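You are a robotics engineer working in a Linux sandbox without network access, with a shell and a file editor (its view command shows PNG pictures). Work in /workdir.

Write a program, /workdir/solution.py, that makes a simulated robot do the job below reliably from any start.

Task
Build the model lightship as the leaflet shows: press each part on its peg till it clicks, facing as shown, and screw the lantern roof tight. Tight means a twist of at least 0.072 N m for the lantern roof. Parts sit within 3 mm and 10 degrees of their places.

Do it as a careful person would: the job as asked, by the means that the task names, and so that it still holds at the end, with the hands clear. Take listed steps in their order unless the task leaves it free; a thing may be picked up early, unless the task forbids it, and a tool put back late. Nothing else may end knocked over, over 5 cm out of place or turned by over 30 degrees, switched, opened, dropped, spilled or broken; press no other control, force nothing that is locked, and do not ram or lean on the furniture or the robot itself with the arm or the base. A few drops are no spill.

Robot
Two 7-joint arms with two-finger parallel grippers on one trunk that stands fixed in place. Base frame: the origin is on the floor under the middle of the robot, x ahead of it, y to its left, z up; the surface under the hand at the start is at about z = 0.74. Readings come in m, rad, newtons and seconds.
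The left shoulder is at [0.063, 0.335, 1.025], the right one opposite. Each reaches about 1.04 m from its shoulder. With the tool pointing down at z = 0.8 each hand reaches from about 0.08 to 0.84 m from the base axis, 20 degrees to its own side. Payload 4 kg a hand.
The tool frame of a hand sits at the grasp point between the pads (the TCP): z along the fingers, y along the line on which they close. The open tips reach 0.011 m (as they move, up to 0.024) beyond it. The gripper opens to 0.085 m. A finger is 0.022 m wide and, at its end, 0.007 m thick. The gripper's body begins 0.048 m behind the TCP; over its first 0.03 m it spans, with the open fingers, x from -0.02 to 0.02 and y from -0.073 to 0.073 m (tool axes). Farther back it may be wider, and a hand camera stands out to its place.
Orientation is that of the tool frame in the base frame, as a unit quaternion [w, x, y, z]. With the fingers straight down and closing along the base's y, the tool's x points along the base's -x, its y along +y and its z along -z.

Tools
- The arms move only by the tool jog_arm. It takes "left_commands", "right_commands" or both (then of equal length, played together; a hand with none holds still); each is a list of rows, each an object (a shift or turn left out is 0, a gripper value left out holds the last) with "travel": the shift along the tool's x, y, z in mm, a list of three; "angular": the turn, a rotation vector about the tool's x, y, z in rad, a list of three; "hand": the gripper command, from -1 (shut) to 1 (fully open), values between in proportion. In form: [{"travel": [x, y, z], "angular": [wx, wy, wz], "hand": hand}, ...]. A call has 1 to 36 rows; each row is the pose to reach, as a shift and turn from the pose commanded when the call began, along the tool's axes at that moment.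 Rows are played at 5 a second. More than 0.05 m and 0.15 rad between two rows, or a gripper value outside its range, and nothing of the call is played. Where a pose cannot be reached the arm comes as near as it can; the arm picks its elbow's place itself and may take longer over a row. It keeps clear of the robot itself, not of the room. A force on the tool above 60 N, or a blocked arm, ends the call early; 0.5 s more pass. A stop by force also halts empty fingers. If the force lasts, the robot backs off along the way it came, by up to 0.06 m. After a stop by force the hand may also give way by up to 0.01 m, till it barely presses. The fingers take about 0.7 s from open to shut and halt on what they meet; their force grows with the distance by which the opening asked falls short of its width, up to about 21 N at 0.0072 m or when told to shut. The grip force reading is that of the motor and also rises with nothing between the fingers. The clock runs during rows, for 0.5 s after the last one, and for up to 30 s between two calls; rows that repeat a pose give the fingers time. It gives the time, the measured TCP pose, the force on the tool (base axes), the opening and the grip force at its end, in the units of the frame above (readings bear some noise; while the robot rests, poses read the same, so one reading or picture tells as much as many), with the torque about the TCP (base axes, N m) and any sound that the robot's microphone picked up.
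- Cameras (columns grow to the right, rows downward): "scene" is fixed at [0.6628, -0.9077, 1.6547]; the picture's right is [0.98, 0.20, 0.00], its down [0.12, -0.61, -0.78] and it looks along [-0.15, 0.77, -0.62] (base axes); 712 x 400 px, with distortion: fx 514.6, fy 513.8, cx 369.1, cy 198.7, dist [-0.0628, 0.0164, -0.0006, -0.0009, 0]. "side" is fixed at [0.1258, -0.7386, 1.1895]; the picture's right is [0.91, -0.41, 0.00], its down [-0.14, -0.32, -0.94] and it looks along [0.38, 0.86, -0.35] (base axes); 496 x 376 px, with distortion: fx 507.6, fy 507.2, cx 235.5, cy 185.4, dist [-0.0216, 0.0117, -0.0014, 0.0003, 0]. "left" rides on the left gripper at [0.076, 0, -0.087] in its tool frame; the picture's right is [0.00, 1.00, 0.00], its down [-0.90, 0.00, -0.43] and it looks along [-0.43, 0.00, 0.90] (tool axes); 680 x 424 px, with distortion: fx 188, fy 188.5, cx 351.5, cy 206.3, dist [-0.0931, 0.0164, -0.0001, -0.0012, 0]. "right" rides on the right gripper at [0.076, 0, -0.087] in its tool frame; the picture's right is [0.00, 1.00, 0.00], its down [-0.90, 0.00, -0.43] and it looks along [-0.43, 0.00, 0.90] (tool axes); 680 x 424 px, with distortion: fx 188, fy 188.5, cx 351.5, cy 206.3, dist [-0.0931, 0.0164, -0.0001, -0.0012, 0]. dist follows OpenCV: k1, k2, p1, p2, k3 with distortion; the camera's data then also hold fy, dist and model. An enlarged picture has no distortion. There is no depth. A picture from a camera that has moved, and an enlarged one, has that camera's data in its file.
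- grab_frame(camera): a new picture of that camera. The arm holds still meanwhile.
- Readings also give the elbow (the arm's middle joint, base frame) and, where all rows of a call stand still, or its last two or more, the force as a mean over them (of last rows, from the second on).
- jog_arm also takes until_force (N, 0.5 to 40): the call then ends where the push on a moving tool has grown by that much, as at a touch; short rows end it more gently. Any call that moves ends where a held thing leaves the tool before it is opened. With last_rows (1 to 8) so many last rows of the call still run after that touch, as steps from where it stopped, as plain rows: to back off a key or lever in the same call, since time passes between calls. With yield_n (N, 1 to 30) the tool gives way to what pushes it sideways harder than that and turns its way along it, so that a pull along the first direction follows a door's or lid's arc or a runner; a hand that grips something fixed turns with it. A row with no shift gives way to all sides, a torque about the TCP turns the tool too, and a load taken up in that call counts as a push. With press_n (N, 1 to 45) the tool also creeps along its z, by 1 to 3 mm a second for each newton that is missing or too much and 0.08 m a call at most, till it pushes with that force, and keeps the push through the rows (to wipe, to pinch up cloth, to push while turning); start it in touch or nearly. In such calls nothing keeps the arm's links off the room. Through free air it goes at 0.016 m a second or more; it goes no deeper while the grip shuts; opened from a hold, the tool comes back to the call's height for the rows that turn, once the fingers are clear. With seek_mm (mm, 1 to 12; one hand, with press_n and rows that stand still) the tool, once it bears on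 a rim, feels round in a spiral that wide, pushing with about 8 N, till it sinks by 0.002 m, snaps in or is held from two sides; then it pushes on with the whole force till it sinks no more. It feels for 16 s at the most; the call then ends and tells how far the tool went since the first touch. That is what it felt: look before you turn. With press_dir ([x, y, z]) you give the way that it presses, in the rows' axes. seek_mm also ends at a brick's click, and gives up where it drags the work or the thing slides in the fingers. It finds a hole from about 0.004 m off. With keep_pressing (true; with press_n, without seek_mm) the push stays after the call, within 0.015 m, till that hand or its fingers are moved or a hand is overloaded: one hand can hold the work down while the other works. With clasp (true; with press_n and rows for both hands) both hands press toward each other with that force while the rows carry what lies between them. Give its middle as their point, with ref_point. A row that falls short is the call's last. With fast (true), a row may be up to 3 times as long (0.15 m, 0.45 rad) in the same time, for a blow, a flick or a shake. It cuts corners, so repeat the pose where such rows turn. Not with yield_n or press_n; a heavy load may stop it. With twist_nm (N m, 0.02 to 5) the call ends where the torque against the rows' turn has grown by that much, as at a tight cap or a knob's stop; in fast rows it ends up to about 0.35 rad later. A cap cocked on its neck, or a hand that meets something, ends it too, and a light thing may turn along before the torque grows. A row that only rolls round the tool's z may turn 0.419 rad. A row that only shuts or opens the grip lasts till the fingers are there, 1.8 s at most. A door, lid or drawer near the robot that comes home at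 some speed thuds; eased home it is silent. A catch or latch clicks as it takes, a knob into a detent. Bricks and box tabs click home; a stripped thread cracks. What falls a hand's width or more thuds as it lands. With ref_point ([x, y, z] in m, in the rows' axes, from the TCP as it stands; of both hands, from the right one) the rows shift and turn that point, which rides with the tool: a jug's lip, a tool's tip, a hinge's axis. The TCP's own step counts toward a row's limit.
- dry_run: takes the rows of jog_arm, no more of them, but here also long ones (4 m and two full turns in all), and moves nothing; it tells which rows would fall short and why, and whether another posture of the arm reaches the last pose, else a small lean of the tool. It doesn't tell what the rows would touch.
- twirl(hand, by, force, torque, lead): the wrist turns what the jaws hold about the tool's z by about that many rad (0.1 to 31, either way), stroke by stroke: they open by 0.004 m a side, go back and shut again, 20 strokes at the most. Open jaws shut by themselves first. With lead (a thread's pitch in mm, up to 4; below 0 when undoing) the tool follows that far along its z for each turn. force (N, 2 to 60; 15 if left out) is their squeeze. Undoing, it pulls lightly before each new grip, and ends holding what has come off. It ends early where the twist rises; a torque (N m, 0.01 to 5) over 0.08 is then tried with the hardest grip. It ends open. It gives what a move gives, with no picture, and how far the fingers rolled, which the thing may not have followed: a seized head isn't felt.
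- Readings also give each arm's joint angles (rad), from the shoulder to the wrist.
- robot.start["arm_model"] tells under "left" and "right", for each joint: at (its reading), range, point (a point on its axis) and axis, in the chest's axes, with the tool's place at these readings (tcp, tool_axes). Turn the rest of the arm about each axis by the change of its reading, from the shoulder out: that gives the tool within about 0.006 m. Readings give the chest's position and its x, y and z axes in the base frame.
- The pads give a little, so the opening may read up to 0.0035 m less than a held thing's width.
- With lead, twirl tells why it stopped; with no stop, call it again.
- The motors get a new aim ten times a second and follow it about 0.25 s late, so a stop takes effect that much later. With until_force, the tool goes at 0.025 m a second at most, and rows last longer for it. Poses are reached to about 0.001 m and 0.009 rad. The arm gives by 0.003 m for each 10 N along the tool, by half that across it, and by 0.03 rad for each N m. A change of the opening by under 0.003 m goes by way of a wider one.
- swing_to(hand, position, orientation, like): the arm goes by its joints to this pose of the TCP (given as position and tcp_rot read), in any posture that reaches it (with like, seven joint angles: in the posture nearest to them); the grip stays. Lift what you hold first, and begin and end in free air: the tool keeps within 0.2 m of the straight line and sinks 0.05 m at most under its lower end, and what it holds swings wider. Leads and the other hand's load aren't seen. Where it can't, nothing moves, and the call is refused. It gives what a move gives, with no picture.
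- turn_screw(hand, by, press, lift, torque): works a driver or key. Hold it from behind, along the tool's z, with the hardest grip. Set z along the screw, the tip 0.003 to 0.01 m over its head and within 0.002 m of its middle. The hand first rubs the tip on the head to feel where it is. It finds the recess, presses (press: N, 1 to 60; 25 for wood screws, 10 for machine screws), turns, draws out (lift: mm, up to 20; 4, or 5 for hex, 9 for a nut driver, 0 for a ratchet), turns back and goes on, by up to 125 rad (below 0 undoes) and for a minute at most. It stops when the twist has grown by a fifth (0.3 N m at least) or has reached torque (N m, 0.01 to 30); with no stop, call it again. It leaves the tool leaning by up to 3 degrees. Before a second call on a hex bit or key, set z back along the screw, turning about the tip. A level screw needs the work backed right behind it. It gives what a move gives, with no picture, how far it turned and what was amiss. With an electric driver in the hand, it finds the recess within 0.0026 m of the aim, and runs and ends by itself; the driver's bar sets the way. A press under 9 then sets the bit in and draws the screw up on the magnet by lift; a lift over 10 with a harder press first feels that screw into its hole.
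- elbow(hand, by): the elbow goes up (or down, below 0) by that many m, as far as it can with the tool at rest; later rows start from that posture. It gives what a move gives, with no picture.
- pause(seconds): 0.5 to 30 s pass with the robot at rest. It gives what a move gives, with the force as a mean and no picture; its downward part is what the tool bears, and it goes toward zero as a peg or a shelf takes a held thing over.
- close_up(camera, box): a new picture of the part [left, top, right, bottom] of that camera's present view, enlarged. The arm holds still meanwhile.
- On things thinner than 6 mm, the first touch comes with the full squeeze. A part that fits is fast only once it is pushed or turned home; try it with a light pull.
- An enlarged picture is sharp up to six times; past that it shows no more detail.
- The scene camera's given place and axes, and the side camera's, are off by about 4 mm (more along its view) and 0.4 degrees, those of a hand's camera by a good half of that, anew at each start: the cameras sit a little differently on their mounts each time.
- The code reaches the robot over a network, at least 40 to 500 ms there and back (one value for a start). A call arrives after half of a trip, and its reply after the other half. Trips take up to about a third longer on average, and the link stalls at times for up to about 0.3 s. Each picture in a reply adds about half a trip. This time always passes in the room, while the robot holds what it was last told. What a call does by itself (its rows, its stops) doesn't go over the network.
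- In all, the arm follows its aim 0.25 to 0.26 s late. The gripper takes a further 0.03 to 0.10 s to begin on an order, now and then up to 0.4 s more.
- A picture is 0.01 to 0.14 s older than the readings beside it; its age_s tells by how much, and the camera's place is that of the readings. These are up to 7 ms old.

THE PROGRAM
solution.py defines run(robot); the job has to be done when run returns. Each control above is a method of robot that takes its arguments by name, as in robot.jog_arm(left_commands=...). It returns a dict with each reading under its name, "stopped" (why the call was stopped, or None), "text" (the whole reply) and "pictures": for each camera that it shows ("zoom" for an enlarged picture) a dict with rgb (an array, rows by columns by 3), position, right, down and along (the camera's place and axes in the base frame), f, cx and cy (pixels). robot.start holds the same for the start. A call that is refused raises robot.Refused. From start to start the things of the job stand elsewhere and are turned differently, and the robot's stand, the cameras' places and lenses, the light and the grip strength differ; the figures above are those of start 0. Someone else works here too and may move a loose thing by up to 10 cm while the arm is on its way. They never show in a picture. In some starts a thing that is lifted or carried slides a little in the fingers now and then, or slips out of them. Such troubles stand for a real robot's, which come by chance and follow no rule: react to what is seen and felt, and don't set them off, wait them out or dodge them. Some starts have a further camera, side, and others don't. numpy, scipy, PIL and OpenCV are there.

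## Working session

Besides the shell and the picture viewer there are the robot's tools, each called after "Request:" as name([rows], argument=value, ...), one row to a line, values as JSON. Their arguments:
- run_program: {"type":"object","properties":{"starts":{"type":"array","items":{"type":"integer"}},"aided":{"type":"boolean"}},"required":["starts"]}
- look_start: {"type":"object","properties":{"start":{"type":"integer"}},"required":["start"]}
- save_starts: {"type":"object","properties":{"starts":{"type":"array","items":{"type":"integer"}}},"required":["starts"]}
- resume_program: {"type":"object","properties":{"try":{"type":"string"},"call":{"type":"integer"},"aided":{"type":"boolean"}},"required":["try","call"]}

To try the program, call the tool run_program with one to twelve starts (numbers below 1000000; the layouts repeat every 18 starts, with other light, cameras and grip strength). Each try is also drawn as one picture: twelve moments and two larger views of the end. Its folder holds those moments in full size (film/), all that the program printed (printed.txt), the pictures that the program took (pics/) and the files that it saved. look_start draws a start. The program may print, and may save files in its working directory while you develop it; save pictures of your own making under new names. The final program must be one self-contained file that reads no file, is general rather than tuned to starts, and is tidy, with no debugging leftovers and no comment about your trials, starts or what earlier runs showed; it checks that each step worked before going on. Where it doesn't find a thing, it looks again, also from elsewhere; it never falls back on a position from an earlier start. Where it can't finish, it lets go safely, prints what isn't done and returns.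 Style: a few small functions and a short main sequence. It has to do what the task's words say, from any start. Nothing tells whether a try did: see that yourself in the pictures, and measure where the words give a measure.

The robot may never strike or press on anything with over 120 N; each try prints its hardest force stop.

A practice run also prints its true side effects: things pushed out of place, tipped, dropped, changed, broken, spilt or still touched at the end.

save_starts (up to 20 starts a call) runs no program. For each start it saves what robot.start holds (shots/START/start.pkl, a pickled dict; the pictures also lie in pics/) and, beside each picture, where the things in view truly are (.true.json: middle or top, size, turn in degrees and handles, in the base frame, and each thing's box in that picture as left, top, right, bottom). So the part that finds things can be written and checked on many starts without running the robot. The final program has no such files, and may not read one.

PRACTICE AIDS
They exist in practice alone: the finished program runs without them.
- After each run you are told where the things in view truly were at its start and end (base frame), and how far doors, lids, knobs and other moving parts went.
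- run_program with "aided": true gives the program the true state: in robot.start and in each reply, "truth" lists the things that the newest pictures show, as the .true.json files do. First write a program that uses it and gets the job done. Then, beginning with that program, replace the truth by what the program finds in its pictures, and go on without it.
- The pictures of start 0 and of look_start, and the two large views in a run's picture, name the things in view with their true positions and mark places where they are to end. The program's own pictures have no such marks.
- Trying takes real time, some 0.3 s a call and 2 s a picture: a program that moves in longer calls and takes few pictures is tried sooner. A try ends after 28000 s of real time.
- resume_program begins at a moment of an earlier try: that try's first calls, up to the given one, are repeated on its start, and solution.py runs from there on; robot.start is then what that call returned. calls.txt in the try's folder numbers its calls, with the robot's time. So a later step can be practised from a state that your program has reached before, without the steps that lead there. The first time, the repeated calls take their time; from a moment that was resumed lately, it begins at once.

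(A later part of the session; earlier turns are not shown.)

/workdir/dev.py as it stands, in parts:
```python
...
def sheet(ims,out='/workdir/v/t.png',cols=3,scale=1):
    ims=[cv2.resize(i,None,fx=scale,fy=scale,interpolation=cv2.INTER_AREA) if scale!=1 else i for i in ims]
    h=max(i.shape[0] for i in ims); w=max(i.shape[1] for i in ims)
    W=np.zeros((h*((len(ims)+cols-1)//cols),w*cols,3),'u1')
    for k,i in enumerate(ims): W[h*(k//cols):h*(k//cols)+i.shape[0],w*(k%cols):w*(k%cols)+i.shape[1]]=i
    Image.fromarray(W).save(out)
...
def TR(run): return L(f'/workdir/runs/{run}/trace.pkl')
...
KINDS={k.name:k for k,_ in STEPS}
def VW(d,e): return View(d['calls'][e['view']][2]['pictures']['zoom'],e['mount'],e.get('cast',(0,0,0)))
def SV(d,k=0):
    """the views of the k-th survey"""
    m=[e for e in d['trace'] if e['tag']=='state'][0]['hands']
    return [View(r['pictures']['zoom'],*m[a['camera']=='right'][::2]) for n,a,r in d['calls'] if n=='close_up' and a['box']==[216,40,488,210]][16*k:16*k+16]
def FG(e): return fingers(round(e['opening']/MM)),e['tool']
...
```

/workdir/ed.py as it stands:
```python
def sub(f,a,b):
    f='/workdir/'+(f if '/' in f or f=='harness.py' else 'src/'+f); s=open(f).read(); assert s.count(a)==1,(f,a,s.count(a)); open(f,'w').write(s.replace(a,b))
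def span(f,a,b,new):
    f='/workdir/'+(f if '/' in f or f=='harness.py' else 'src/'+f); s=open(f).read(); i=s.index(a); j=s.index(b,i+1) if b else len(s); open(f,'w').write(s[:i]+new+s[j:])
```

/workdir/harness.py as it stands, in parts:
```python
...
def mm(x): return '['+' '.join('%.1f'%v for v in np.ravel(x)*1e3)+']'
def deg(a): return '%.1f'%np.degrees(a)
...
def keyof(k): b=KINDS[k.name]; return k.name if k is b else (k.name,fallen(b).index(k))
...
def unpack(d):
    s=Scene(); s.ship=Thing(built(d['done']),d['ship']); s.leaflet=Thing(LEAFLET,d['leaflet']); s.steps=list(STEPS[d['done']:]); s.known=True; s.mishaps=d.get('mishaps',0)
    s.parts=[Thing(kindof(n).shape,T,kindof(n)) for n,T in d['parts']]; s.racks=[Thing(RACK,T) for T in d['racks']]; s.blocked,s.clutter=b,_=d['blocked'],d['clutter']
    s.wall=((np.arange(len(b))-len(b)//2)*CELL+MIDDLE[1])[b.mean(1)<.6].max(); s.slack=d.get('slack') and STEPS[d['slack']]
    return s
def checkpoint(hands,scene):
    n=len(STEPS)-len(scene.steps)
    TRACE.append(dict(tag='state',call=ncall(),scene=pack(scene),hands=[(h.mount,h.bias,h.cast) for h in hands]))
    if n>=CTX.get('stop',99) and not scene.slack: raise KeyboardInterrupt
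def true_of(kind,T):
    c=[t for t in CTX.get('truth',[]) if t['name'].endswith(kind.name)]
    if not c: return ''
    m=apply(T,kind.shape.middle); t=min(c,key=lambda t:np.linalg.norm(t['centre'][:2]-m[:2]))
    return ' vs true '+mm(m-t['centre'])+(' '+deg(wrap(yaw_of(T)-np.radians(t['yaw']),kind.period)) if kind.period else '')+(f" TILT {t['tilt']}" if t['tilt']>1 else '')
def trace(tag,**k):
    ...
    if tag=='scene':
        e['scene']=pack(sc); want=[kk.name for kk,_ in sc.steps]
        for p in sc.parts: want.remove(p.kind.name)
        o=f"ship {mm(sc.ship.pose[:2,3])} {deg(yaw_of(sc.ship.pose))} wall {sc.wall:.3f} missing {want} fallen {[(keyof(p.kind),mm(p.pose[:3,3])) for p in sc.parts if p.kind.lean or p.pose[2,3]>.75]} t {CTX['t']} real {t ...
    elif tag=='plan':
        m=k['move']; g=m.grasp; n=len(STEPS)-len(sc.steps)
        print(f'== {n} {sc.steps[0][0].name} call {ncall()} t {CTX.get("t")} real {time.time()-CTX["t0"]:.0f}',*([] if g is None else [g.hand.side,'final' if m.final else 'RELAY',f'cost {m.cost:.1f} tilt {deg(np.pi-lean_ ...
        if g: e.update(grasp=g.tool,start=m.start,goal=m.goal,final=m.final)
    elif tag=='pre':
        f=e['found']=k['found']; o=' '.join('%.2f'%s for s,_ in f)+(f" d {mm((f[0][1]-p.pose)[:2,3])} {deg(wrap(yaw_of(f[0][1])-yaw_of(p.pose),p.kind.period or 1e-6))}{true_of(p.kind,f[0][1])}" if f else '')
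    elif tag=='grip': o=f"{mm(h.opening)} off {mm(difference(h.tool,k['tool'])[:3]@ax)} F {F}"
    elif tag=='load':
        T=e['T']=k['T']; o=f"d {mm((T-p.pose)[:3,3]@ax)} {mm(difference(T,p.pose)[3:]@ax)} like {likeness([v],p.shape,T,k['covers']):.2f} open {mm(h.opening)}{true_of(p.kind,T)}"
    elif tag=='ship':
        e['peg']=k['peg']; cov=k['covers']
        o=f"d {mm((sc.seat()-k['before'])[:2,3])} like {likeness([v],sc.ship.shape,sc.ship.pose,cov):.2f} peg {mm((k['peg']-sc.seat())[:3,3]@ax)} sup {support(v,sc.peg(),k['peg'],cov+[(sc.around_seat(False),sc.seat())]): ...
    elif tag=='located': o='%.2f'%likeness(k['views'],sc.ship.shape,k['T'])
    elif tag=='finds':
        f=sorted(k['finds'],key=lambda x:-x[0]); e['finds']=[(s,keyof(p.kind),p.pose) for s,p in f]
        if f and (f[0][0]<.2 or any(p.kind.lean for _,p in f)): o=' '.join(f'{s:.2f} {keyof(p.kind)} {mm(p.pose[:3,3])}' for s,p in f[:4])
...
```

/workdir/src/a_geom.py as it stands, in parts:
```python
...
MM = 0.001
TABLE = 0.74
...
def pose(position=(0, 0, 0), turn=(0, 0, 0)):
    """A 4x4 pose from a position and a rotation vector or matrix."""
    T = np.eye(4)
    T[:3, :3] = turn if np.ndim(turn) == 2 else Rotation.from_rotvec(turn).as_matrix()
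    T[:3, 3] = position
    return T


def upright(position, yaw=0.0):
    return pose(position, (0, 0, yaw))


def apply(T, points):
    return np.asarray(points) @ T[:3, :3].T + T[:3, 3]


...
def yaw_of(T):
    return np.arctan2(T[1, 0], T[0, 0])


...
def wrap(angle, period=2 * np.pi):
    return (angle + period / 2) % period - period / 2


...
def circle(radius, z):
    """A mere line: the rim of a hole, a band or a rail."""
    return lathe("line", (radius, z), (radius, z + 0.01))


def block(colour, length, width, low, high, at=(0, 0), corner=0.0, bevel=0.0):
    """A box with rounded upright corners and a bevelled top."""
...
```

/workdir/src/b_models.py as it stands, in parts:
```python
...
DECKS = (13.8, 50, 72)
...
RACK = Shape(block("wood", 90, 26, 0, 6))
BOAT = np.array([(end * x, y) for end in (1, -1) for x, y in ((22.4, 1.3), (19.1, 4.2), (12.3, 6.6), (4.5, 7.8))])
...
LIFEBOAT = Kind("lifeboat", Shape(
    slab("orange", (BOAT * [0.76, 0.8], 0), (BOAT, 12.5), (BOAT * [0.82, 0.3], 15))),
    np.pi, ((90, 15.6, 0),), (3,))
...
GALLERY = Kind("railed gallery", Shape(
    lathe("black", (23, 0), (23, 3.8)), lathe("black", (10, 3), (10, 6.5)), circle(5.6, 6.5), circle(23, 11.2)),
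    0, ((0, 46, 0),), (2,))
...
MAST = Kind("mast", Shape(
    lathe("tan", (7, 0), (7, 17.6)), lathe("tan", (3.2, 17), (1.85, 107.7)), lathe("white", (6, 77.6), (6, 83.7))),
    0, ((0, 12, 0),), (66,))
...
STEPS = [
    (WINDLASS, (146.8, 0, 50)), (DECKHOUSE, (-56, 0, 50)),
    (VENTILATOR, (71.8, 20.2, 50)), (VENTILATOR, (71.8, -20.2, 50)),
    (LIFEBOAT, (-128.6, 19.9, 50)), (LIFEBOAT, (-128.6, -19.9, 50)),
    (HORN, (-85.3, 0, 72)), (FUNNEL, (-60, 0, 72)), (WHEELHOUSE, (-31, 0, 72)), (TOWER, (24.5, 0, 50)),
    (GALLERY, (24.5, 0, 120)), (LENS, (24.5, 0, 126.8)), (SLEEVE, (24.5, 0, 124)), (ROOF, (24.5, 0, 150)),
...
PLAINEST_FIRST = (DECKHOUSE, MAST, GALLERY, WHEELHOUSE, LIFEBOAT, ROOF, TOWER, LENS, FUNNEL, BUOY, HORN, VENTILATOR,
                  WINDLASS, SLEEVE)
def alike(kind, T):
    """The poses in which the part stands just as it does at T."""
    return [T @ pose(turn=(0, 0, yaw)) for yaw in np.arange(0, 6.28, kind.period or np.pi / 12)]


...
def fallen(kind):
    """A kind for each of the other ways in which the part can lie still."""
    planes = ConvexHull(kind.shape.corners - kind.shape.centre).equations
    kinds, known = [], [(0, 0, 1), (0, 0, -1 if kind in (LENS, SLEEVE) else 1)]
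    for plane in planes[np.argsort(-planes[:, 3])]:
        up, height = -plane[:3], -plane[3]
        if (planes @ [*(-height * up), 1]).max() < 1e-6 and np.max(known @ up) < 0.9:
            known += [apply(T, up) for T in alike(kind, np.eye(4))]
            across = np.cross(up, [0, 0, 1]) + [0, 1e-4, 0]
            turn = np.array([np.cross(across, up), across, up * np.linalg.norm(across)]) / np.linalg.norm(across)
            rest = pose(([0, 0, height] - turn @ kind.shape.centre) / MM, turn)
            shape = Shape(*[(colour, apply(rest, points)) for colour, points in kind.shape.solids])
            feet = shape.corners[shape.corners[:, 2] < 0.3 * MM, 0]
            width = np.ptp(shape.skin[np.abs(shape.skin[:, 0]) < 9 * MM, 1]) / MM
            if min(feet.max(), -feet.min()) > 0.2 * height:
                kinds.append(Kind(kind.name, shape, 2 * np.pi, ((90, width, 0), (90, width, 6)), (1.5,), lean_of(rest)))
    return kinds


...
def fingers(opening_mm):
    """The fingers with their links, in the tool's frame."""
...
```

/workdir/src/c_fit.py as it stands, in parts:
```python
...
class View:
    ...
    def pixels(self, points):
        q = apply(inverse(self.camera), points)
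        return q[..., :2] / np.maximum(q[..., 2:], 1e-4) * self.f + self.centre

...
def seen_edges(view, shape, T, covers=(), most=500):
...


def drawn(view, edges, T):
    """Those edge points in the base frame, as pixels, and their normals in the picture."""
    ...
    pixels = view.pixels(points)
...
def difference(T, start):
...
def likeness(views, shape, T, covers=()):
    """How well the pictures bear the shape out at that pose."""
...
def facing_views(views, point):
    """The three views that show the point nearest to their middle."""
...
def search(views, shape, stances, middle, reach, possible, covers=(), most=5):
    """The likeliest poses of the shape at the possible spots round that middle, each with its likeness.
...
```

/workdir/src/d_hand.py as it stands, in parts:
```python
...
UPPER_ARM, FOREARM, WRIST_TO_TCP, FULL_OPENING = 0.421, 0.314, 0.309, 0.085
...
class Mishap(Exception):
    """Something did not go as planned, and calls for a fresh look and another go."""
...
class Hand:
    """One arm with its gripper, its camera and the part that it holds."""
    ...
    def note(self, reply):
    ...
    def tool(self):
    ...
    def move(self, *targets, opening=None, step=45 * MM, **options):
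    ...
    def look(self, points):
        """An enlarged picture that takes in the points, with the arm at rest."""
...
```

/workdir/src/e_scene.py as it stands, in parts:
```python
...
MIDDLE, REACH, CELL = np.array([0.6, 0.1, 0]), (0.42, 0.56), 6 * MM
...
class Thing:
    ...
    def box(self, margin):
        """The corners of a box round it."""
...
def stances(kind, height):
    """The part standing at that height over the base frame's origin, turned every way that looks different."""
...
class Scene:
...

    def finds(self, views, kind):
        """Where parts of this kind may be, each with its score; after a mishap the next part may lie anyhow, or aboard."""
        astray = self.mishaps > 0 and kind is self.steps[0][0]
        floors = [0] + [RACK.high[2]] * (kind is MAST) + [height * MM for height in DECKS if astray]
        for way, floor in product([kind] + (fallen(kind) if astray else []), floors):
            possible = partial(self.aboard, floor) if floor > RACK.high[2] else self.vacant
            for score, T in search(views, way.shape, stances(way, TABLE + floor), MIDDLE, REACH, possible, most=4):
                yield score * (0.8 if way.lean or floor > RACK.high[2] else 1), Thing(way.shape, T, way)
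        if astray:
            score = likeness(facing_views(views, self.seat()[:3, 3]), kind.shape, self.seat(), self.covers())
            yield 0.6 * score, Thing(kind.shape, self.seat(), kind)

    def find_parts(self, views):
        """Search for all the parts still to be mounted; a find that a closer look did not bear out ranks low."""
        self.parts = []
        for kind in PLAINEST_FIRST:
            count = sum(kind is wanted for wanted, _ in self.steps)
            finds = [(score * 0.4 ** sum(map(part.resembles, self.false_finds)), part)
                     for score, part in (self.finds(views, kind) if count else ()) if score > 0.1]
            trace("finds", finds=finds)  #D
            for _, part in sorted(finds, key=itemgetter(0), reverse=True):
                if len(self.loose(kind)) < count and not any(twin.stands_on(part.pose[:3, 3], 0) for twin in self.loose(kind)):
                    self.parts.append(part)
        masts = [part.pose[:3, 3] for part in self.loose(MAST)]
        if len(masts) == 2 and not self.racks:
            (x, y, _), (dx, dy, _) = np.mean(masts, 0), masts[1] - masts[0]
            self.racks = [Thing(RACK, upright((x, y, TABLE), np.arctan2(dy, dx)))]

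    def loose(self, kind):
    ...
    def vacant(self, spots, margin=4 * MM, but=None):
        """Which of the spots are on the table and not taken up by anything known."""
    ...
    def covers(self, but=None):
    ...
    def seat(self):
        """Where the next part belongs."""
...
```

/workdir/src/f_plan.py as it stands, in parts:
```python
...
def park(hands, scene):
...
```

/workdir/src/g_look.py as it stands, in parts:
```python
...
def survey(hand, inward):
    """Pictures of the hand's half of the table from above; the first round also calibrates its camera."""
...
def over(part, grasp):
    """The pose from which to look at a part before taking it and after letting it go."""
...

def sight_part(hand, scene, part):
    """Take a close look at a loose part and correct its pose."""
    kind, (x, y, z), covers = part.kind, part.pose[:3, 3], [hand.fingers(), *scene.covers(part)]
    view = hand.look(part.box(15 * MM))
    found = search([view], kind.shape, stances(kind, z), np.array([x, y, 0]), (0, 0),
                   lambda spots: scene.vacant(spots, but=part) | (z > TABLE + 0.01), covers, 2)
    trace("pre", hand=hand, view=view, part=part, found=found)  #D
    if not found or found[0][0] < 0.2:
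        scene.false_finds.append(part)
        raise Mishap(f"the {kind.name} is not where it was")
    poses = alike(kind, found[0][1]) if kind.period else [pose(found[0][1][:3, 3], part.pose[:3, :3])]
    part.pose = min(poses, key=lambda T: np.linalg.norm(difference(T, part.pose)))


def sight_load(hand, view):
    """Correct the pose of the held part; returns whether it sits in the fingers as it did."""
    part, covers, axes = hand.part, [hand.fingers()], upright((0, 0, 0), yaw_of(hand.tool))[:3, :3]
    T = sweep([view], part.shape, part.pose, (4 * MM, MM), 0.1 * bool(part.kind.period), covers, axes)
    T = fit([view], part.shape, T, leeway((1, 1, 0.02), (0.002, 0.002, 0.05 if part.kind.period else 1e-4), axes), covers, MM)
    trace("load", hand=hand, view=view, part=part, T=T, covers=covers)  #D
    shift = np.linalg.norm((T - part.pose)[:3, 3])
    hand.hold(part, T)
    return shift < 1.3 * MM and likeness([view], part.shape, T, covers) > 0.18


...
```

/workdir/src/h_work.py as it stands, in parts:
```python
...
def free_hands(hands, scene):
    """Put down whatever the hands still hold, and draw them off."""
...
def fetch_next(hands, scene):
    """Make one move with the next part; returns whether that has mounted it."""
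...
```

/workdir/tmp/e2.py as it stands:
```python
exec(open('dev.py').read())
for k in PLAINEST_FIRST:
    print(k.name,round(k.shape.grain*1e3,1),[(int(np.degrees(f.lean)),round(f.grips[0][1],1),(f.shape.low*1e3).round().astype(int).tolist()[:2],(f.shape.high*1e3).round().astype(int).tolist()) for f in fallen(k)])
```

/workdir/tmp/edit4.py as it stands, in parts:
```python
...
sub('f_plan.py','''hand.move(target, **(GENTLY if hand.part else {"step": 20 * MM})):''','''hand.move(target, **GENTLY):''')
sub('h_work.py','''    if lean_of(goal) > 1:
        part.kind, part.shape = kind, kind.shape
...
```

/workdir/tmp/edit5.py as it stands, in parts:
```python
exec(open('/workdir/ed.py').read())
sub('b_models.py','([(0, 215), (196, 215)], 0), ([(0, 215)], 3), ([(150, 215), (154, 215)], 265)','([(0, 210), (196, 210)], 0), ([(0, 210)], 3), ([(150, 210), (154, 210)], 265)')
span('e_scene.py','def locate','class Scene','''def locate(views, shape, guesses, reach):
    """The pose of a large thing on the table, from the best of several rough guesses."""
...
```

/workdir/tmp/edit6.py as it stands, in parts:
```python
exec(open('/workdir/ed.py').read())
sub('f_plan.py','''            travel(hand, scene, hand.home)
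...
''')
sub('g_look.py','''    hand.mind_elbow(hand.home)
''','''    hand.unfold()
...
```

Request:
resume_program(try="021_start41", call=40, aided=true)

```text
start 41: the program ran to its end; ended at 515 s after 248 calls; force stops 0; side effects: ls windlass on the floor; ls roof on the floor; picture: runs/022_start41/film.png
truly, at the start (base frame, m): lightship hull middle [0.605, 0.036, 0.771], turned -88.0 degrees; railed gallery middle [0.487, -0.175, 0.746], turned 86.0 degrees; beacon lens middle [0.411, -0.078, 0.749], turned -163.0 degrees; lantern sleeve middle [0.592, -0.306, 0.753], turned 50.0 degrees; deckhouse middle [0.455, 0.171, 0.755], turned 159.0 degrees; windlass middle [0.469, 0.233, 0.75], turned -66.0 degrees; lifeboat middle [0.588, 0.399, 0.747], turned 56.0 degrees; lifeboat middle [0.63, 0.325, 0.747], turned 84.0 degrees; ventilator middle [0.34, 0.259, 0.757], turned -138.0 degrees; ventilator middle [0.486, 0.003, 0.757], turned -53.0 degrees; wheelhouse middle [0.42, 0.072, 0.751], turned 117.0 degrees; ship funnel middle [0.761, 0.291, 0.761], turned 54.0 degrees; fog horn middle [0.363, 0.197, 0.757], turned -136.0 degrees; light tower middle [0.336, 0.094, 0.793], turned 108.0 degrees; lantern roof middle [0.352, -0.214, 0.752], turned 9.0 degrees; mast middle [0.543, -0.24, 0.8], turned -90.0 degrees
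truly, at the end (base frame, m): lightship hull middle [0.605, 0.036, 0.771], turned -88.0 degrees; railed gallery middle [0.45, -0.184, 0.746], turned 168.0 degrees; beacon lens middle [0.347, -0.06, 0.747], turned 51.0 degrees; lantern sleeve middle [0.609, -0.274, 0.753], turned 54.0 degrees; deckhouse middle [0.396, 0.201, 0.755], turned 160.0 degrees; windlass middle [0.22, 0.452, 0.008], turned -170.0 degrees; lifeboat middle [0.588, 0.399, 0.747], turned 56.0 degrees; lifeboat middle [0.65, 0.325, 0.747], turned -168.0 degrees; ventilator middle [0.34, 0.259, 0.757], turned -138.0 degrees; ventilator middle [0.478, 0.038, 0.747], turned -158.0 degrees; wheelhouse middle [0.42, 0.072, 0.751], turned 117.0 degrees; ship funnel middle [0.755, 0.296, 0.75], turned -5.0 degrees; fog horn middle [0.327, 0.192, 0.747], turned -77.0 degrees; light tower middle [0.394, 0.05, 0.752], turned 48.0 degrees; lantern roof middle [-0.012, -0.651, 0.01], turned -59.0 degrees; mast middle [0.542, -0.24, 0.8], turned -91.0 degrees
cked (forearm on something outside); the commanded pose is now the measured one {'the left forearm leant on something, up to 52 N': ''}
   ! 144 jog_arm  {'the left forearm leant on something, up to 9 N': ''}
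   ! 145 pause  {'the left forearm leant on something, up to 10 N': ''}
DROP lifeboat [629.9 325.3]  [('[588.0 399.0 747.0]', 0), ('[650.0 325.0 747.0]', 146)]
   ! 147 jog_arm  {'the left forearm leant on something, up to 10 N': ''}
   pre 0.36 0.16 d [-0.4 -0.5] 0.2 vs true [-0.6 0.2 0.1] 0.1
   grip [16.0] off [-0.1 -0.8 0.6] F [0.1, -0.2, 0.5]
   load d [-0.1 -0.6 -0.0] [-0.0 0.1 0.6] like 0.34 open [16.0] vs true [-0.4 0.6 0.1] 0.1
   ! 159 jog_arm  {'heard': 'thud, thud, thud'}
DROP windlass [468.8 233.7] thud, thud, thud [('[220.0 452.0 8.0]', 90)]
   pre 0.76 d [-0.1 -0.4] -0.1 vs true [-0.5 0.4 -0.0] -0.3
mishap the fingers met something beside the wheelhouse
   pre 0.64 0.21 d [-0.8 -0.4] -0.0 vs true [-0.6 0.8 0.6]
   grip [15.8] off [-0.4 0.1 -0.9] F [-0.3, -0.8, 1.2]
   load d [0.1 0.0 -0.0] [-0.0 0.0 -0.0] like 0.36 open [15.8] vs true [-0.5 0.8 0.6]
   ! 185 jog_arm  {'heard': 'thud'}
DROP beacon lens [411.2 -76.9] thud [('[347.0 -60.0 747.0]', 90)]
   pre 0.58 d [-0.8 -0.5] -0.0
   grip [18.2] off [0.3 0.4 -0.6] F [0.2, 0.3, 0.6]
   load d [0.1 0.1 0.0] [-0.1 -0.2 -0.0] like 0.55 open [18.2]
   ! 201 jog_arm  {'heard': 'thud'}
DROP buoy [477.8 -106.7] thud []
   pre 0.50 d [-0.8 -0.2] -0.0 vs true [-0.2 0.9 -0.4]
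   grip [46.0] off [0.6 0.3 -0.4] F [-0.6, 0.8, 0.1]
   load d [-0.6 0.1 -0.0] [0.0 -0.4 -0.0] like 0.54 open [46.0] vs true [-0.8 0.8 -0.4]
   ! 216 jog_arm  {'heard': 'thud'}
DROP railed gallery [487.6 -174.0] thud [('[450.0 -184.0 746.0]', 180)]
   pre 0.74 d [-0.8 -0.2] -0.0 vs true [-0.9 0.9 -0.0]
   grip [29.9] off [0.1 -0.9 0.0] F [0.8, -0.1, 0.2]
   load d [-0.4 -1.0 -0.0] [0.1 -0.1 -0.0] like 0.60 open [29.9] vs true [-0.7 0.8 -0.0]
   ! 231 jog_arm  {'heard': 'thud, thud'}
   ! 232 pause  {'heard': 'thud'}
DROP lantern roof [352.0 -212.9] thud, thudthud [('[-1.0 -656.0 10.0]', 129)]
   pre 0.39 d [-0.5 -1.0] 0.0 vs true [-0.2 1.1 -0.0]
   grip [25.6] off [-0.0 -0.3 -0.2] F [-0.3, -0.4, -0.9]
   load d [0.0 0.4 0.0] [-0.1 0.3 -0.0] like 0.54 open [25.6] vs true [-0.5 1.4 -0.0]
   ! 246 jog_arm  {'heard': 'thud'}
DROP lantern sleeve [592.2 -303.8] thud [('[609.0 -274.0 753.0]', 0)]
calls 288 t 514.9 real 499 cpu 28 {'jog_arm': 307, 'close_up': 101, 'pause': 58, 'twirl': 0, 'swing_to': 8, 'elbow': 0} max elbow y 0.4259
```

```bash
cd /workdir; export OMP_NUM_THREADS=1 OPENBLAS_NUM_THREADS=1; grep -v "^   \(pre\|grip\|load\)" runs/022_start41/printed.txt | head -24 | cut -c1-250; cat > tmp/e7.py <<'E'
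exec(open('dev.py').read())
d=TR('022_start41'); V=SV(d); print(len(V)); sheet([v.rgb for v in V],cols=4,scale=.55)
h=Hand(type('R',(),{'start':d['start']}),'left')
for i,(n,a,rep) in enumerate(d['calls']):
    if 138<=i+41<=148 and 'left_elbow' in rep: h.note(rep); print(i+41,n,rep['left_elbow'],apply(h.tool,[0,0,-WRIST_TO_TCP]),h.tool[:3,3])
E
python tmp/e7.py
```

```text
   ! 53 jog_arm  {'heard': 'thud'}
DROP mast [606.9 -238.7] thud [('[542.0 -240.0 800.0]', 0)]
   ! 72 jog_arm  {'heard': 'thud'}
DROP light tower [335.7 95.5] thud [('[395.0 50.0 752.0]', 94)]
   ! 88 jog_arm  {'the left forearm leant on something, up to 21 N': ''}
   ! 89 jog_arm  {'the left forearm leant on something, up to 29 N': '', 'heard': 'thud'}
   ! 90 pause  {'the left forearm leant on something, up to 16 N': ''}
DROP funnel [760.2 291.9] thud [('[755.0 296.0 750.0]', 90)]
   ! 92 jog_arm  {'the left forearm leant on something, up to 17 N': ''}
   ! 109 jog_arm  {'heard': 'thud'}
DROP ventilator [486.0 4.1] thud [('[340.0 259.0 757.0]', 0), ('[478.0 38.0 747.0]', 90)]
   ! 128 jog_arm  {'heard': 'thud'}
DROP fog horn [361.5 196.3] thud [('[327.0 192.0 747.0]', 90)]
   ! 143 jog_arm stopped in row 5 (left hand): the arm was blocked (forearm on something outside); the commanded pose is now the measured one {'the left forearm leant on something, up to 52 N': ''}
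   ! 144 jog_arm  {'the left forearm leant on something, up to 9 N': ''}
   ! 145 pause  {'the left forearm leant on something, up to 10 N': ''}
DROP lifeboat [629.9 325.3]  [('[588.0 399.0 747.0]', 0), ('[650.0 325.0 747.0]', 146)]
   ! 147 jog_arm  {'the left forearm leant on something, up to 10 N': ''}
   ! 159 jog_arm  {'heard': 'thud, thud, thud'}
DROP windlass [468.8 233.7] thud, thud, thud [('[220.0 452.0 8.0]', 90)]
mishap the fingers met something beside the wheelhouse
   ! 185 jog_arm  {'heard': 'thud'}
DROP beacon lens [411.2 -76.9] thud [('[347.0 -60.0 747.0]', 90)]
   ! 201 jog_arm  {'heard': 'thud'}
16
138 jog_arm [0.3937, 0.2628, 1.2717] [0.631 0.324 1.078] [0.63  0.326 0.769]
139 pause [0.3937, 0.2628, 1.2717] [0.631 0.324 1.078] [0.63  0.326 0.769]
141 jog_arm [0.3865, 0.265, 1.2858] [0.632 0.323 1.097] [0.631 0.326 0.788]
142 jog_arm [0.3489, 0.2699, 1.3221] [0.632 0.326 1.198] [0.631 0.328 0.889]
143 jog_arm [0.3764, 0.3638, 1.3016] [0.65  0.448 1.168] [0.631 0.305 0.895]
144 jog_arm [0.3764, 0.3638, 1.3016] [0.65  0.448 1.168] [0.632 0.304 0.896]
145 pause [0.3764, 0.3638, 1.3016] [0.65  0.448 1.168] [0.632 0.304 0.896]
147 jog_arm [0.3507, 0.2672, 1.322] [0.633 0.324 1.196] [0.631 0.328 0.887]
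148 jog_arm [0.2389, 0.2714, 1.4016] [0.469 0.235 1.19 ] [0.469 0.234 0.881]
```

View /workdir/v/t.png

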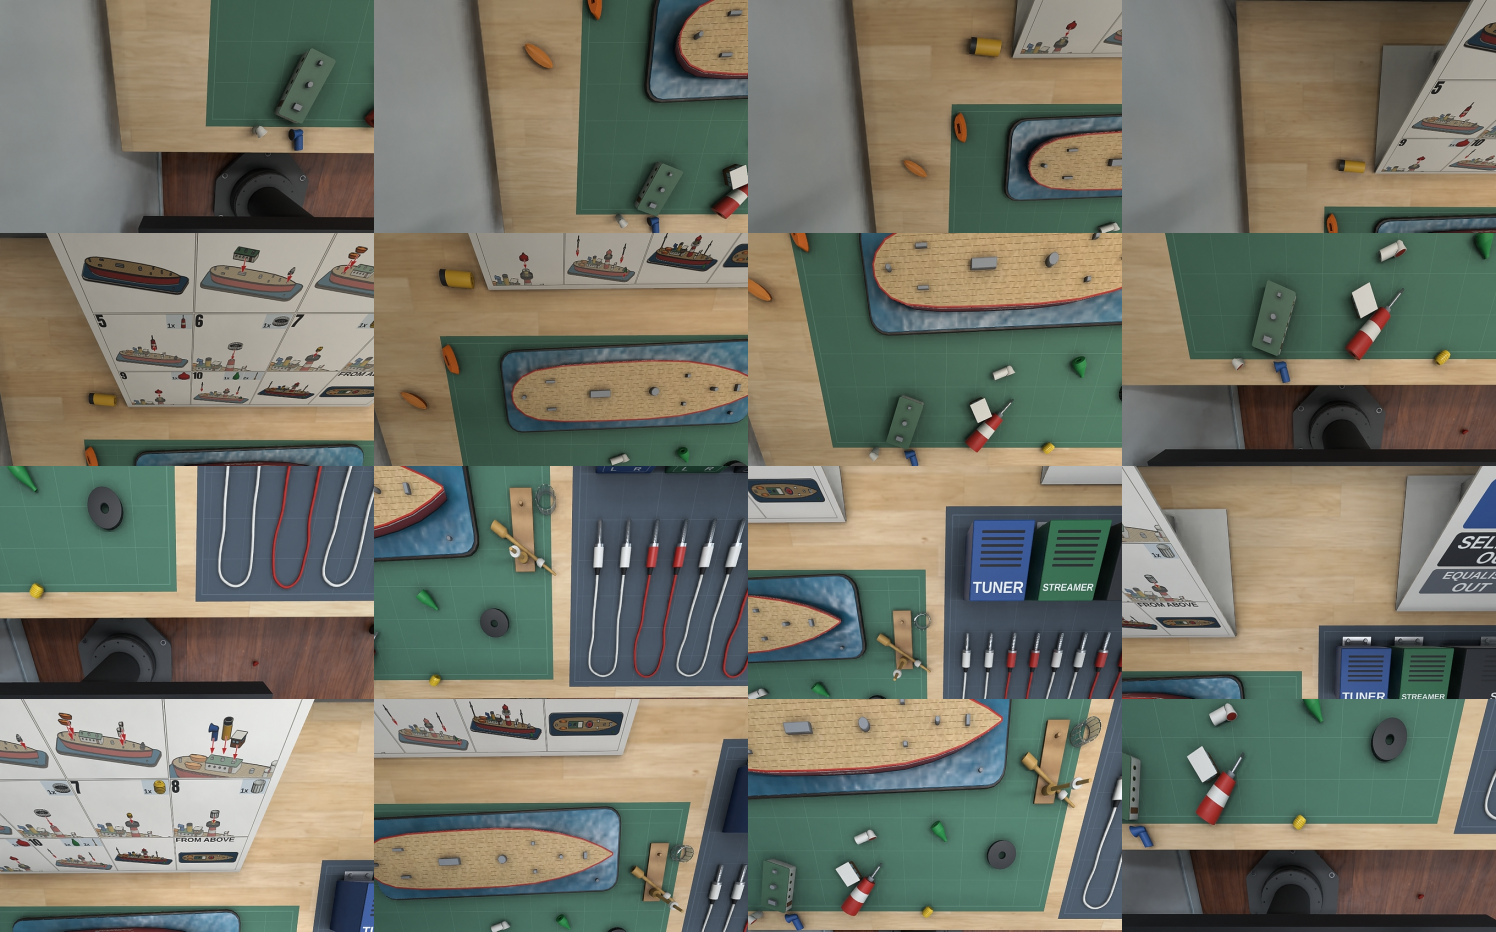

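```bash
cd /workdir; export OMP_NUM_THREADS=1 OPENBLAS_NUM_THREADS=1; cat > tmp/e8.py <<'E'
exec(open('dev.py').read())
d=TR('022_start41'); V=SV(d); st=[e for e in d['trace'] if e['tag']=='state'][-1]
truth={}
for n,a,r in d['calls'][-45:]:
    for t in r.get('truth') or []: truth[t['name'],tuple(np.round(t['centre'][:2],2))]=t
for name in sys.argv[1:]:
    kind=[k for k in PLAINEST_FIRST if name in k.name][0]
    sc=unpack(st['scene']); sc.parts=[]; sc.mishaps=1; sc.steps=[s for s in STEPS if s[0] is kind]; t0=time.time()
    f=sorted(sc.finds(V,kind),key=lambda x:-x[0])
    print(kind.name,round(time.time()-t0),'s; true',[(np.round(t['centre'],3).tolist(),t['tilt']) for t in truth.values() if t['name'].endswith(kind.name)])
    for s,p in f[:5]: print('    %.2f'%s,keyof(p.kind),round(np.degrees(p.kind.lean)),apply(p.pose,p.shape.middle),round(p.pose[2,3],3),flush=True)
E
(python tmp/e8.py mast tower funnel vent sleeve > tmp/o1.txt & python tmp/e8.py horn lifeboat lens buoy gallery wheel > tmp/o2.txt; wait); cat tmp/o1.txt tmp/o2.txt
```

```text
mast 17 s; true [([0.542, -0.24, 0.8], 0)]
    0.43 mast 0 [ 0.543 -0.238  0.8  ] 0.746
    0.34 ('mast', 0) 91 [ 0.552 -0.242  0.747] 0.74
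    0.32 ('mast', 0) 91 [ 0.552 -0.242  0.753] 0.746
    0.24 mast 0 [ 0.543 -0.238  0.794] 0.74
    0.08 mast 0 [ 0.58  -0.203  0.794] 0.74
light tower 7 s; true [([0.394, 0.05, 0.752], 94)]
    0.40 ('light tower', 0) 94 [0.395 0.05  0.755] 0.74
    0.07 light tower 0 [0.399 0.044 0.793] 0.74
    0.06 light tower 0 [0.358 0.08  0.794] 0.74
    0.04 light tower 0 [0.358 0.073 0.793] 0.74
    0.03 light tower 0 [0.377 0.065 0.793] 0.74
funnel 20 s; true [([0.755, 0.296, 0.75], 90)]
    0.36 ('funnel', 0) 90 [0.755 0.298 0.749] 0.74
    0.24 ('funnel', 1) 180 [ 0.347 -0.06   0.761] 0.74
    0.11 ('funnel', 1) 180 [0.756 0.299 0.761] 0.74
    0.09 ('funnel', 0) 90 [0.755 0.276 0.749] 0.74
    0.07 ('funnel', 1) 180 [ 0.545 -0.234  0.761] 0.74
ventilator 185 s; true [([0.34, 0.259, 0.757], 0), ([0.478, 0.038, 0.747], 90)]
    0.50 ('ventilator', 1) 90 [0.477 0.039 0.748] 0.74
    0.43 ventilator 0 [0.34  0.26  0.757] 0.74
    0.37 ('ventilator', 4) 80 [0.476 0.038 0.749] 0.74
    0.34 ('ventilator', 0) 90 [0.478 0.04  0.748] 0.74
    0.29 ('ventilator', 2) 90 [0.478 0.04  0.747] 0.74
lantern sleeve 44 s; true [([0.591, -0.304, 0.874], 0), ([0.602, -0.298, 0.876], 31), ([0.609, -0.274, 0.753], 0)]
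    0.26 lantern sleeve 0 [ 0.609 -0.274  0.753] 0.74
    0.16 lantern sleeve 0 [0.415 0.071 0.753] 0.74
    0.16 ('lantern sleeve', 0) 90 [0.333 0.136 0.753] 0.74
    0.14 ('lantern sleeve', 0) 90 [0.648 0.198 0.766] 0.754
    0.14 ('lantern sleeve', 0) 90 [ 0.61  -0.268  0.753] 0.74
fog horn 52 s; true [([0.327, 0.192, 0.747], 90)]
    0.40 ('fog horn', 0) 90 [0.327 0.194 0.749] 0.74
    0.27 ('fog horn', 2) 90 [0.328 0.191 0.749] 0.74
    0.21 ('fog horn', 3) 70 [0.327 0.197 0.751] 0.74
    0.17 ('fog horn', 1) 90 [0.329 0.187 0.749] 0.74
    0.16 ('fog horn', 4) 70 [0.33  0.19  0.751] 0.74
lifeboat 18 s; true [([0.588, 0.399, 0.747], 0), ([0.65, 0.325, 0.747], 146)]
    0.78 lifeboat 0 [0.588 0.4   0.747] 0.74
    0.45 ('lifeboat', 0) 180 [0.589 0.401 0.748] 0.74
    0.35 ('lifeboat', 1) 83 [0.589 0.402 0.748] 0.74
    0.30 lifeboat 0 [0.582 0.393 0.747] 0.74
    0.23 lifeboat 0 [0.648 0.326 0.747] 0.74
beacon lens 11 s; true [([0.347, -0.06, 0.747], 90)]
    0.63 ('beacon lens', 0) 90 [ 0.347 -0.059  0.748] 0.74
    0.24 beacon lens 0 [ 0.346 -0.058  0.75 ] 0.74
    0.21 ('beacon lens', 0) 90 [0.754 0.299 0.748] 0.74
    0.21 ('beacon lens', 0) 90 [ 0.579 -0.206  0.748] 0.74
    0.15 ('beacon lens', 0) 90 [0.754 0.282 0.748] 0.74
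buoy 11 s; true []
    0.45 ('buoy', 0) 106 [ 0.485 -0.081  0.75 ] 0.74
    0.15 buoy 0 [ 0.491 -0.077  0.756] 0.74
    0.08 ('buoy', 0) 106 [ 0.492 -0.066  0.75 ] 0.74
    0.08 buoy 0 [ 0.49  -0.071  0.756] 0.74
    0.07 buoy 0 [ 0.486 -0.08   0.756] 0.74
railed gallery 11 s; true [([0.45, -0.184, 0.746], 180)]
    0.56 ('railed gallery', 0) 180 [ 0.45  -0.183  0.746] 0.74
    0.55 railed gallery 0 [ 0.45  -0.183  0.746] 0.74
    0.09 ('railed gallery', 0) 180 [ 0.877 -0.51   0.746] 0.74
    0.09 railed gallery 0 [ 0.878 -0.534  0.746] 0.74
    0.08 ('railed gallery', 0) 180 [0.298 0.435 0.746] 0.74
wheelhouse 65 s; true [([0.42, 0.072, 0.751], 0)]
    0.82 wheelhouse 0 [0.42  0.073 0.751] 0.74
    0.27 wheelhouse 0 [ 0.799 -0.449  0.751] 0.74
    0.17 ('wheelhouse', 0) 180 [ 0.458 -0.18   0.751] 0.74
    0.15 wheelhouse 0 [ 0.458 -0.186  0.751] 0.74
    0.14 ('wheelhouse', 2) 86 [ 0.864 -0.513  0.757] 0.74
```

```bash
cd /workdir; export OMP_NUM_THREADS=1 OPENBLAS_NUM_THREADS=1; cat > tmp/e9.py <<'E'
exec(open('dev.py').read())
for r in sys.argv[1:]:
    d=TR(r); o=[]
    for e in d['trace']:
        if e['tag']=='pre' and e['found']:
            k=KINDS[e['kind']]; v=VW(d,e); x,y,z=e['pose'][:3,3]
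            s=[max([0]+[a for a,_ in search([v],w.shape,stances(w,z),np.array([x,y,0]),(0,0),lambda s:np.ones(len(s),bool),[FG(e)],1)]) for w in [k]+fallen(k)]
            o.append('%s %.2f/%.2f'%(k.name[-7:],s[0],max(s[1:])))
    print(r,'; '.join(o),flush=True)
E
time (python tmp/e9.py 021_start41 016_start19 > tmp/o1.txt & python tmp/e9.py 021_start42 016_start21 > tmp/o2.txt; wait); cat tmp/o1.txt tmp/o2.txt
```

```text
021_start41 indlass 0.35/0.26; ckhouse 0.34/0.07; tilator 0.51/0.22; tilator 0.56/0.18; ifeboat 0.93/0.64; ifeboat 0.86/0.65; og horn 0.72/0.26; funnel 0.41/0.00; elhouse 0.78/0.14; t tower 0.51/0.15; gallery 0.49/0.60; on lens 0.67/0.44;  sleeve 0.36/0.23; rn roof 0.75/0.57; buoy 0.56/0.31; mast 0.60/0.13; mast 0.47/0.18
016_start19 indlass 0.46/0.22; ckhouse 0.50/0.13; tilator 0.62/0.23; tilator 0.67/0.31; ifeboat 0.97/0.61; ifeboat 0.86/0.61; og horn 0.69/0.24; funnel 0.63/0.35; elhouse 0.77/0.14; t tower 0.63/0.21; gallery 0.47/0.57; on lens 0.57/0.42;  sleeve 0.45/0.30; rn roof 0.76/0.62; buoy 0.57/0.39; mast 0.51/0.19; mast 0.66/0.16; mast 0.48/0.19
021_start42 indlass 0.34/0.19; indlass 0.41/0.31; ckhouse 0.38/0.00; tilator 0.49/0.18; tilator 0.58/0.21; ifeboat 0.96/0.63; ifeboat 0.88/0.68; og horn 0.52/0.20; funnel 0.68/0.39; elhouse 0.66/0.21; t tower 0.58/0.14; gallery 0.53/0.62; on lens 0.66/0.49;  sleeve 0.41/0.25; rn roof 0.82/0.59; buoy 0.51/0.33; mast 0.60/0.15; mast 0.48/0.12
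016_start21 indlass 0.45/0.22; ckhouse 0.37/0.00; tilator 0.57/0.18; tilator 0.45/0.18; ifeboat 0.92/0.64; ifeboat 0.88/0.61; og horn 0.55/0.18; funnel 0.66/0.38; elhouse 0.68/0.16; t tower 0.61/0.14; gallery 0.57/0.67; on lens 0.67/0.48; on lens 0.70/0.49;  sleeve 0.44/0.22; rn roof 0.81/0.58; buoy 0.44/0.23; mast 0.62/0.14; mast 0.53/0.17
real	1m30.146s
user	2m49.432s
sys	0m2.340s
```

```bash
cd /workdir; export OMP_NUM_THREADS=1 OPENBLAS_NUM_THREADS=1; cat > tmp/e10.py <<'E'
exec(open('dev.py').read())
def crop(v,shape,T,n=330,g=.6,dr=False):
    px=v.pixels(Thing(shape,T).box(.002)); c=(px.min(0)+px.max(0))/2; s=np.ptp(px,axis=0).max()/2; h=n/2
    im=(255*(v.rgb/255)**g).astype('u1'); im=cv2.warpAffine(im,np.array([[h/s,0,h-c[0]*h/s],[0,h/s,h-c[1]*h/s]]),(n,n),flags=cv2.INTER_CUBIC)
    if dr:
        for p in drawn(v,seen_edges(v,shape,T,(),1500),T)[1]: cv2.circle(im,tuple(int(a) for a in ((p-c)*h/s+h)*16),10,(255,0,255),-1,cv2.LINE_AA,4)
    return im
if __name__=='__main__':
    ims=[]
    for r in ['021_start41','016_start21']:
        d=TR(r); e=[e for e in d['trace'] if e['tag']=='pre' and e['kind']=='railed gallery'][0]; v=VW(d,e)
        ims+=[crop(v,GALLERY.shape,e['found'][0][1]),crop(v,GALLERY.shape,e['found'][0][1],dr=True)]
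    V=SV(TR('022_start41')); T=upright((.45,-.183,TABLE))
    ims+=[crop(v,GALLERY.shape,T) for v in facing_views(V,T[:3,3])[:2]]
    T=upright((.65,.326,TABLE)); ims+=[crop(v,LIFEBOAT.shape,T,g=1) for v in facing_views(V,T[:3,3])[:2]]
    sheet(ims,cols=4)
E
python tmp/e10.py
```

```text
(no output)
```

View /workdir/v/t.png

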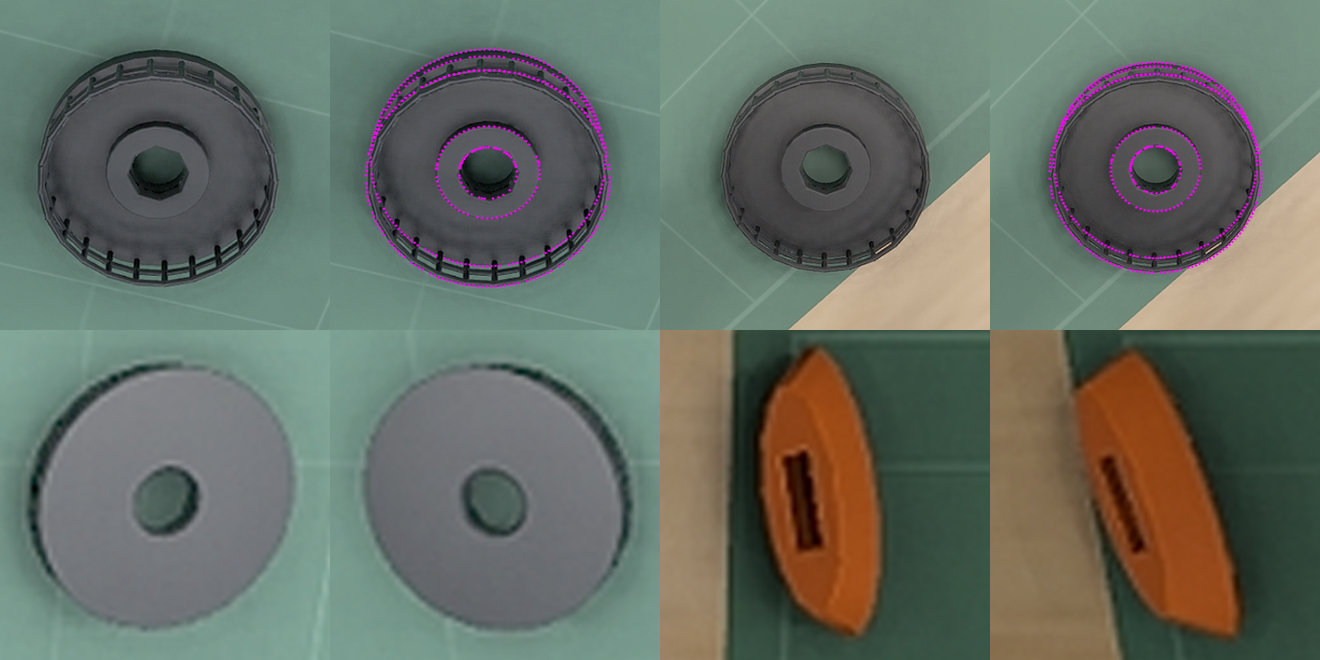

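```bash
cd /workdir; export OMP_NUM_THREADS=1 OPENBLAS_NUM_THREADS=1; cat > tmp/edit7.py <<'E'
exec(open('/workdir/ed.py').read())
sub('b_models.py','np.max(known @ up) < 0.9:','np.max(known @ up) < 0.92:')
sub('b_models.py','(BOAT * [0.82, 0.3], 15))),','(BOAT * [0.82, 0.3], 15)), block("brown", 14, 4.2, -0.05, 1)),')
span('g_look.py','def sight_part','def sight_load','''def sight_part(hand, scene, part):
    """Take a close look at a loose part and correct its pose; returns whether it was much as expected."""
    (x, y, z), covers = part.pose[:3, 3], [hand.fingers(), *scene.covers(part)]
    view, found = hand.look(part.box(15 * MM)), [(0, None, None)]
    for way in {part.kind, *scene.ways(scene.steps[0][0])}:
        odds = (0.7 if way.lean else 1) * (1.1 if way is part.kind else 1)
        found += [(odds * score, way, T) for score, T in search(
            [view], way.shape, stances(way, z), np.array([x, y, 0]), (0, 0),
            lambda spots: scene.vacant(spots, but=part) | (z > TABLE + 0.01), covers, 2)]
    score, way, T = max(found, key=itemgetter(0))
    trace("pre", hand=hand, view=view, part=part, found=found)  #D
    if score < 0.2:
        scene.false_finds.append(part)
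        raise Mishap(f"the {part.kind.name} is not where it was")
    T = min(alike(way, T), key=lambda other: np.linalg.norm(difference(other, part.pose)))
    expected = way is part.kind and np.linalg.norm(difference(T, part.pose) / np.repeat([5 * MM, 0.2], 3)) < 1
    part.kind, part.shape, part.pose = way, way.shape, T
    return expected


''')
sub('h_work.py','''    sight_part(hand, scene, part)
    if np.linalg.norm(difference(part.pose, move.start) / np.repeat([5 * MM, 0.2], 3)) > 1:
        return False
''','''    if not sight_part(hand, scene, part):
        return False
''')
span('e_scene.py','    def finds','    def find_parts','''    def ways(self, kind):
        """The ways in which a part of this kind may stand: after a mishap the next part may have fallen over."""
        return [kind, *fallen(kind)] if self.mishaps and kind is self.steps[0][0] else [kind]

    def finds(self, views, kind):
        """Where parts of this kind may be, each with its score; one that has fallen may also be aboard or on its seat."""
        astray = len(self.ways(kind)) > 1
        floors = [0] + [RACK.high[2]] * (kind is MAST) + [height * MM for height in DECKS if astray]
        for way, floor in product(self.ways(kind), floors):
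            possible = partial(self.aboard, floor) if floor > RACK.high[2] else self.vacant
            for score, T in search(views, way.shape, stances(way, TABLE + floor), MIDDLE, REACH, possible, most=4):
                yield score * (0.8 if way.lean or floor > RACK.high[2] else 1), Thing(way.shape, T, way)
        if astray:
            score = likeness(facing_views(views, self.seat()[:3, 3]), kind.shape, self.seat(), self.covers())
            yield 0.6 * score, Thing(kind.shape, self.seat(), kind)

''')
span('harness.py',"    elif tag=='pre':","    elif tag=='grip'",'''    elif tag=='pre':
        f=sorted(k['found'][1:],key=lambda x:-x[0]); e['found']=[(s,T) for s,w,T in f]; e['ways']=[keyof(w) for s,w,T in f]
        o=' '.join('%.2f%s'%(s,'(%.0f)'%np.degrees(w.lean) if w.lean else '') for s,w,_ in f[:4])+(f" d {mm((f[0][2]-p.pose)[:2,3])} {deg(wrap(yaw_of(f[0][2])-yaw_of(p.pose),p.kind.period or 1e-6))}{true_of(f[0][1],f[0][2])}" if f else '')
''')
E
python tmp/edit7.py; python tmp/e2.py | sed 's/np.float64//g' | cut -c1-330; cat > tmp/exp.py <<'E'
def experiment(robot,hands,scene):
    order=[KINDS[n] for n in CTX['order']]; steps=list(scene.steps)
    views=[v for h in hands for v in survey(h,0)]
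    scene.ways=lambda kind:[kind,*fallen(kind)] if kind in order else [kind]; globals()['DECKS']=()
    scene.find_parts(views); trace('scene',scene=scene); del scene.ways
    def stand(hands,scene):
        parts=scene.loose(scene.steps[0][0])
        part=max(parts,key=lambda p:p.kind.lean)
        if not part.kind.lean and CTX.get('seen'): return True
        keep=[p for p in parts if p is not part]; real=scene.loose; scene.loose=lambda k:[part]
        CTX['seen']=False
        def pk(hand,part,grasp):
            if part.kind.lean: return pick(hand,part,grasp)
            CTX['seen']=True; raise StopIteration
        pick=pick_up; globals()['pick_up']=pk
        try: fetch_next(hands,scene)
        except StopIteration: pass
        finally: globals()['pick_up']=pick; del scene.loose
    for kind in order:
        scene.steps=[s for s in steps if s[0] is kind][:1]+steps; scene.mishaps=1; CTX['seen']=False; print('#########',kind.name)
        try:
            for go in range(7):
                checkpoint(hands,scene)
                if stand(hands,scene): print('STANDS'); break
        except (Mishap,ValueError) as m: print('mishap',m); free_hands(hands,scene)
    park(hands,scene)
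    for h in hands: survey(h,0)
E
bash mk.sh '{"try":"022_start41","call":288,"exp":"/workdir/tmp/exp.py","order":["buoy","ventilator","beacon lens","railed gallery","funnel","fog horn","lifeboat","light tower","mast"]}'
```

```text
deckhouse 5.1 [(179, (40.0), [-42, -20], [42, 20, 30]), (156, (84.6), [-25, -42], [22, 43, 37]), (156, (84.6), [-25, -43], [22, 42, 37]), (90, (84.0), [-15, -42], [15, 42, 40]), (90, (84.0), [-15, -42], [15, 42, 40])]
mast 2.0 [(90, (5.9), [-37, -7], [71, 7, 14])]
railed gallery 2.2 [(180, (45.8), [-23, -23], [23, 23, 11])]
wheelhouse 2.3 [(180, (34.0), [-13, -17], [13, 17, 22]), (85, (34.0), [-16, -17], [8, 17, 26]), (85, (26.0), [-16, -13], [8, 13, 34])]
lifeboat 2.5 [(180, (15.4), [-22, -8], [22, 8, 15]), (82, (44.7), [-10, -22], [6, 22, 15])]
lantern roof 2.0 [(128, (29.5), [-17, -15], [13, 15, 29]), (180, (29.6), [-15, -15], [15, 15, 24])]
light tower 2.0 [(94, (26.5), [-37, -15], [71, 15, 30])]
beacon lens 2.0 [(90, (15.7), [-10, -8], [10, 8, 16])]
funnel 2.0 [(90, (18.9), [-21, -9], [21, 9, 19]), (180, (19.0), [-10, -10], [10, 10, 42])]
buoy 2.0 [(106, (17.9), [-15, -9], [19, 9, 20])]
fog horn 2.0 [(90, (20.1), [-18, -9], [16, 11, 17]), (90, (20.1), [-18, -11], [16, 9, 17]), (90, (17.6), [-18, -9], [16, 9, 18]), (70, (20.9), [-20, -8], [18, 13, 21]), (70, (20.8), [-20, -13], [18, 8, 21])]
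ventilator 2.0 [(90, (15.5), [-18, -7], [16, 9, 16]), (90, (15.9), [-18, -9], [16, 7, 16]), (90, (15.8), [-18, -8], [16, 8, 14]), (80, (16.6), [-19, -7], [16, 10, 17]), (80, (17.2), [-19, -10], [16, 7, 17])]
windlass 2.0 [(112, (24.0), [-11, -12], [11, 12, 19]), (90, (16.0), [-9, -8], [11, 8, 24])]
lantern sleeve 2.0 [(90, (25.3), [-13, -13], [13, 13, 25])]
{"try":"022_start41","call":288,"exp":"/workdir/tmp/exp.py","order":["buoy","ventilator","beacon lens","railed gallery","funnel","fog horn","lifeboat","light tower","mast"]}
```

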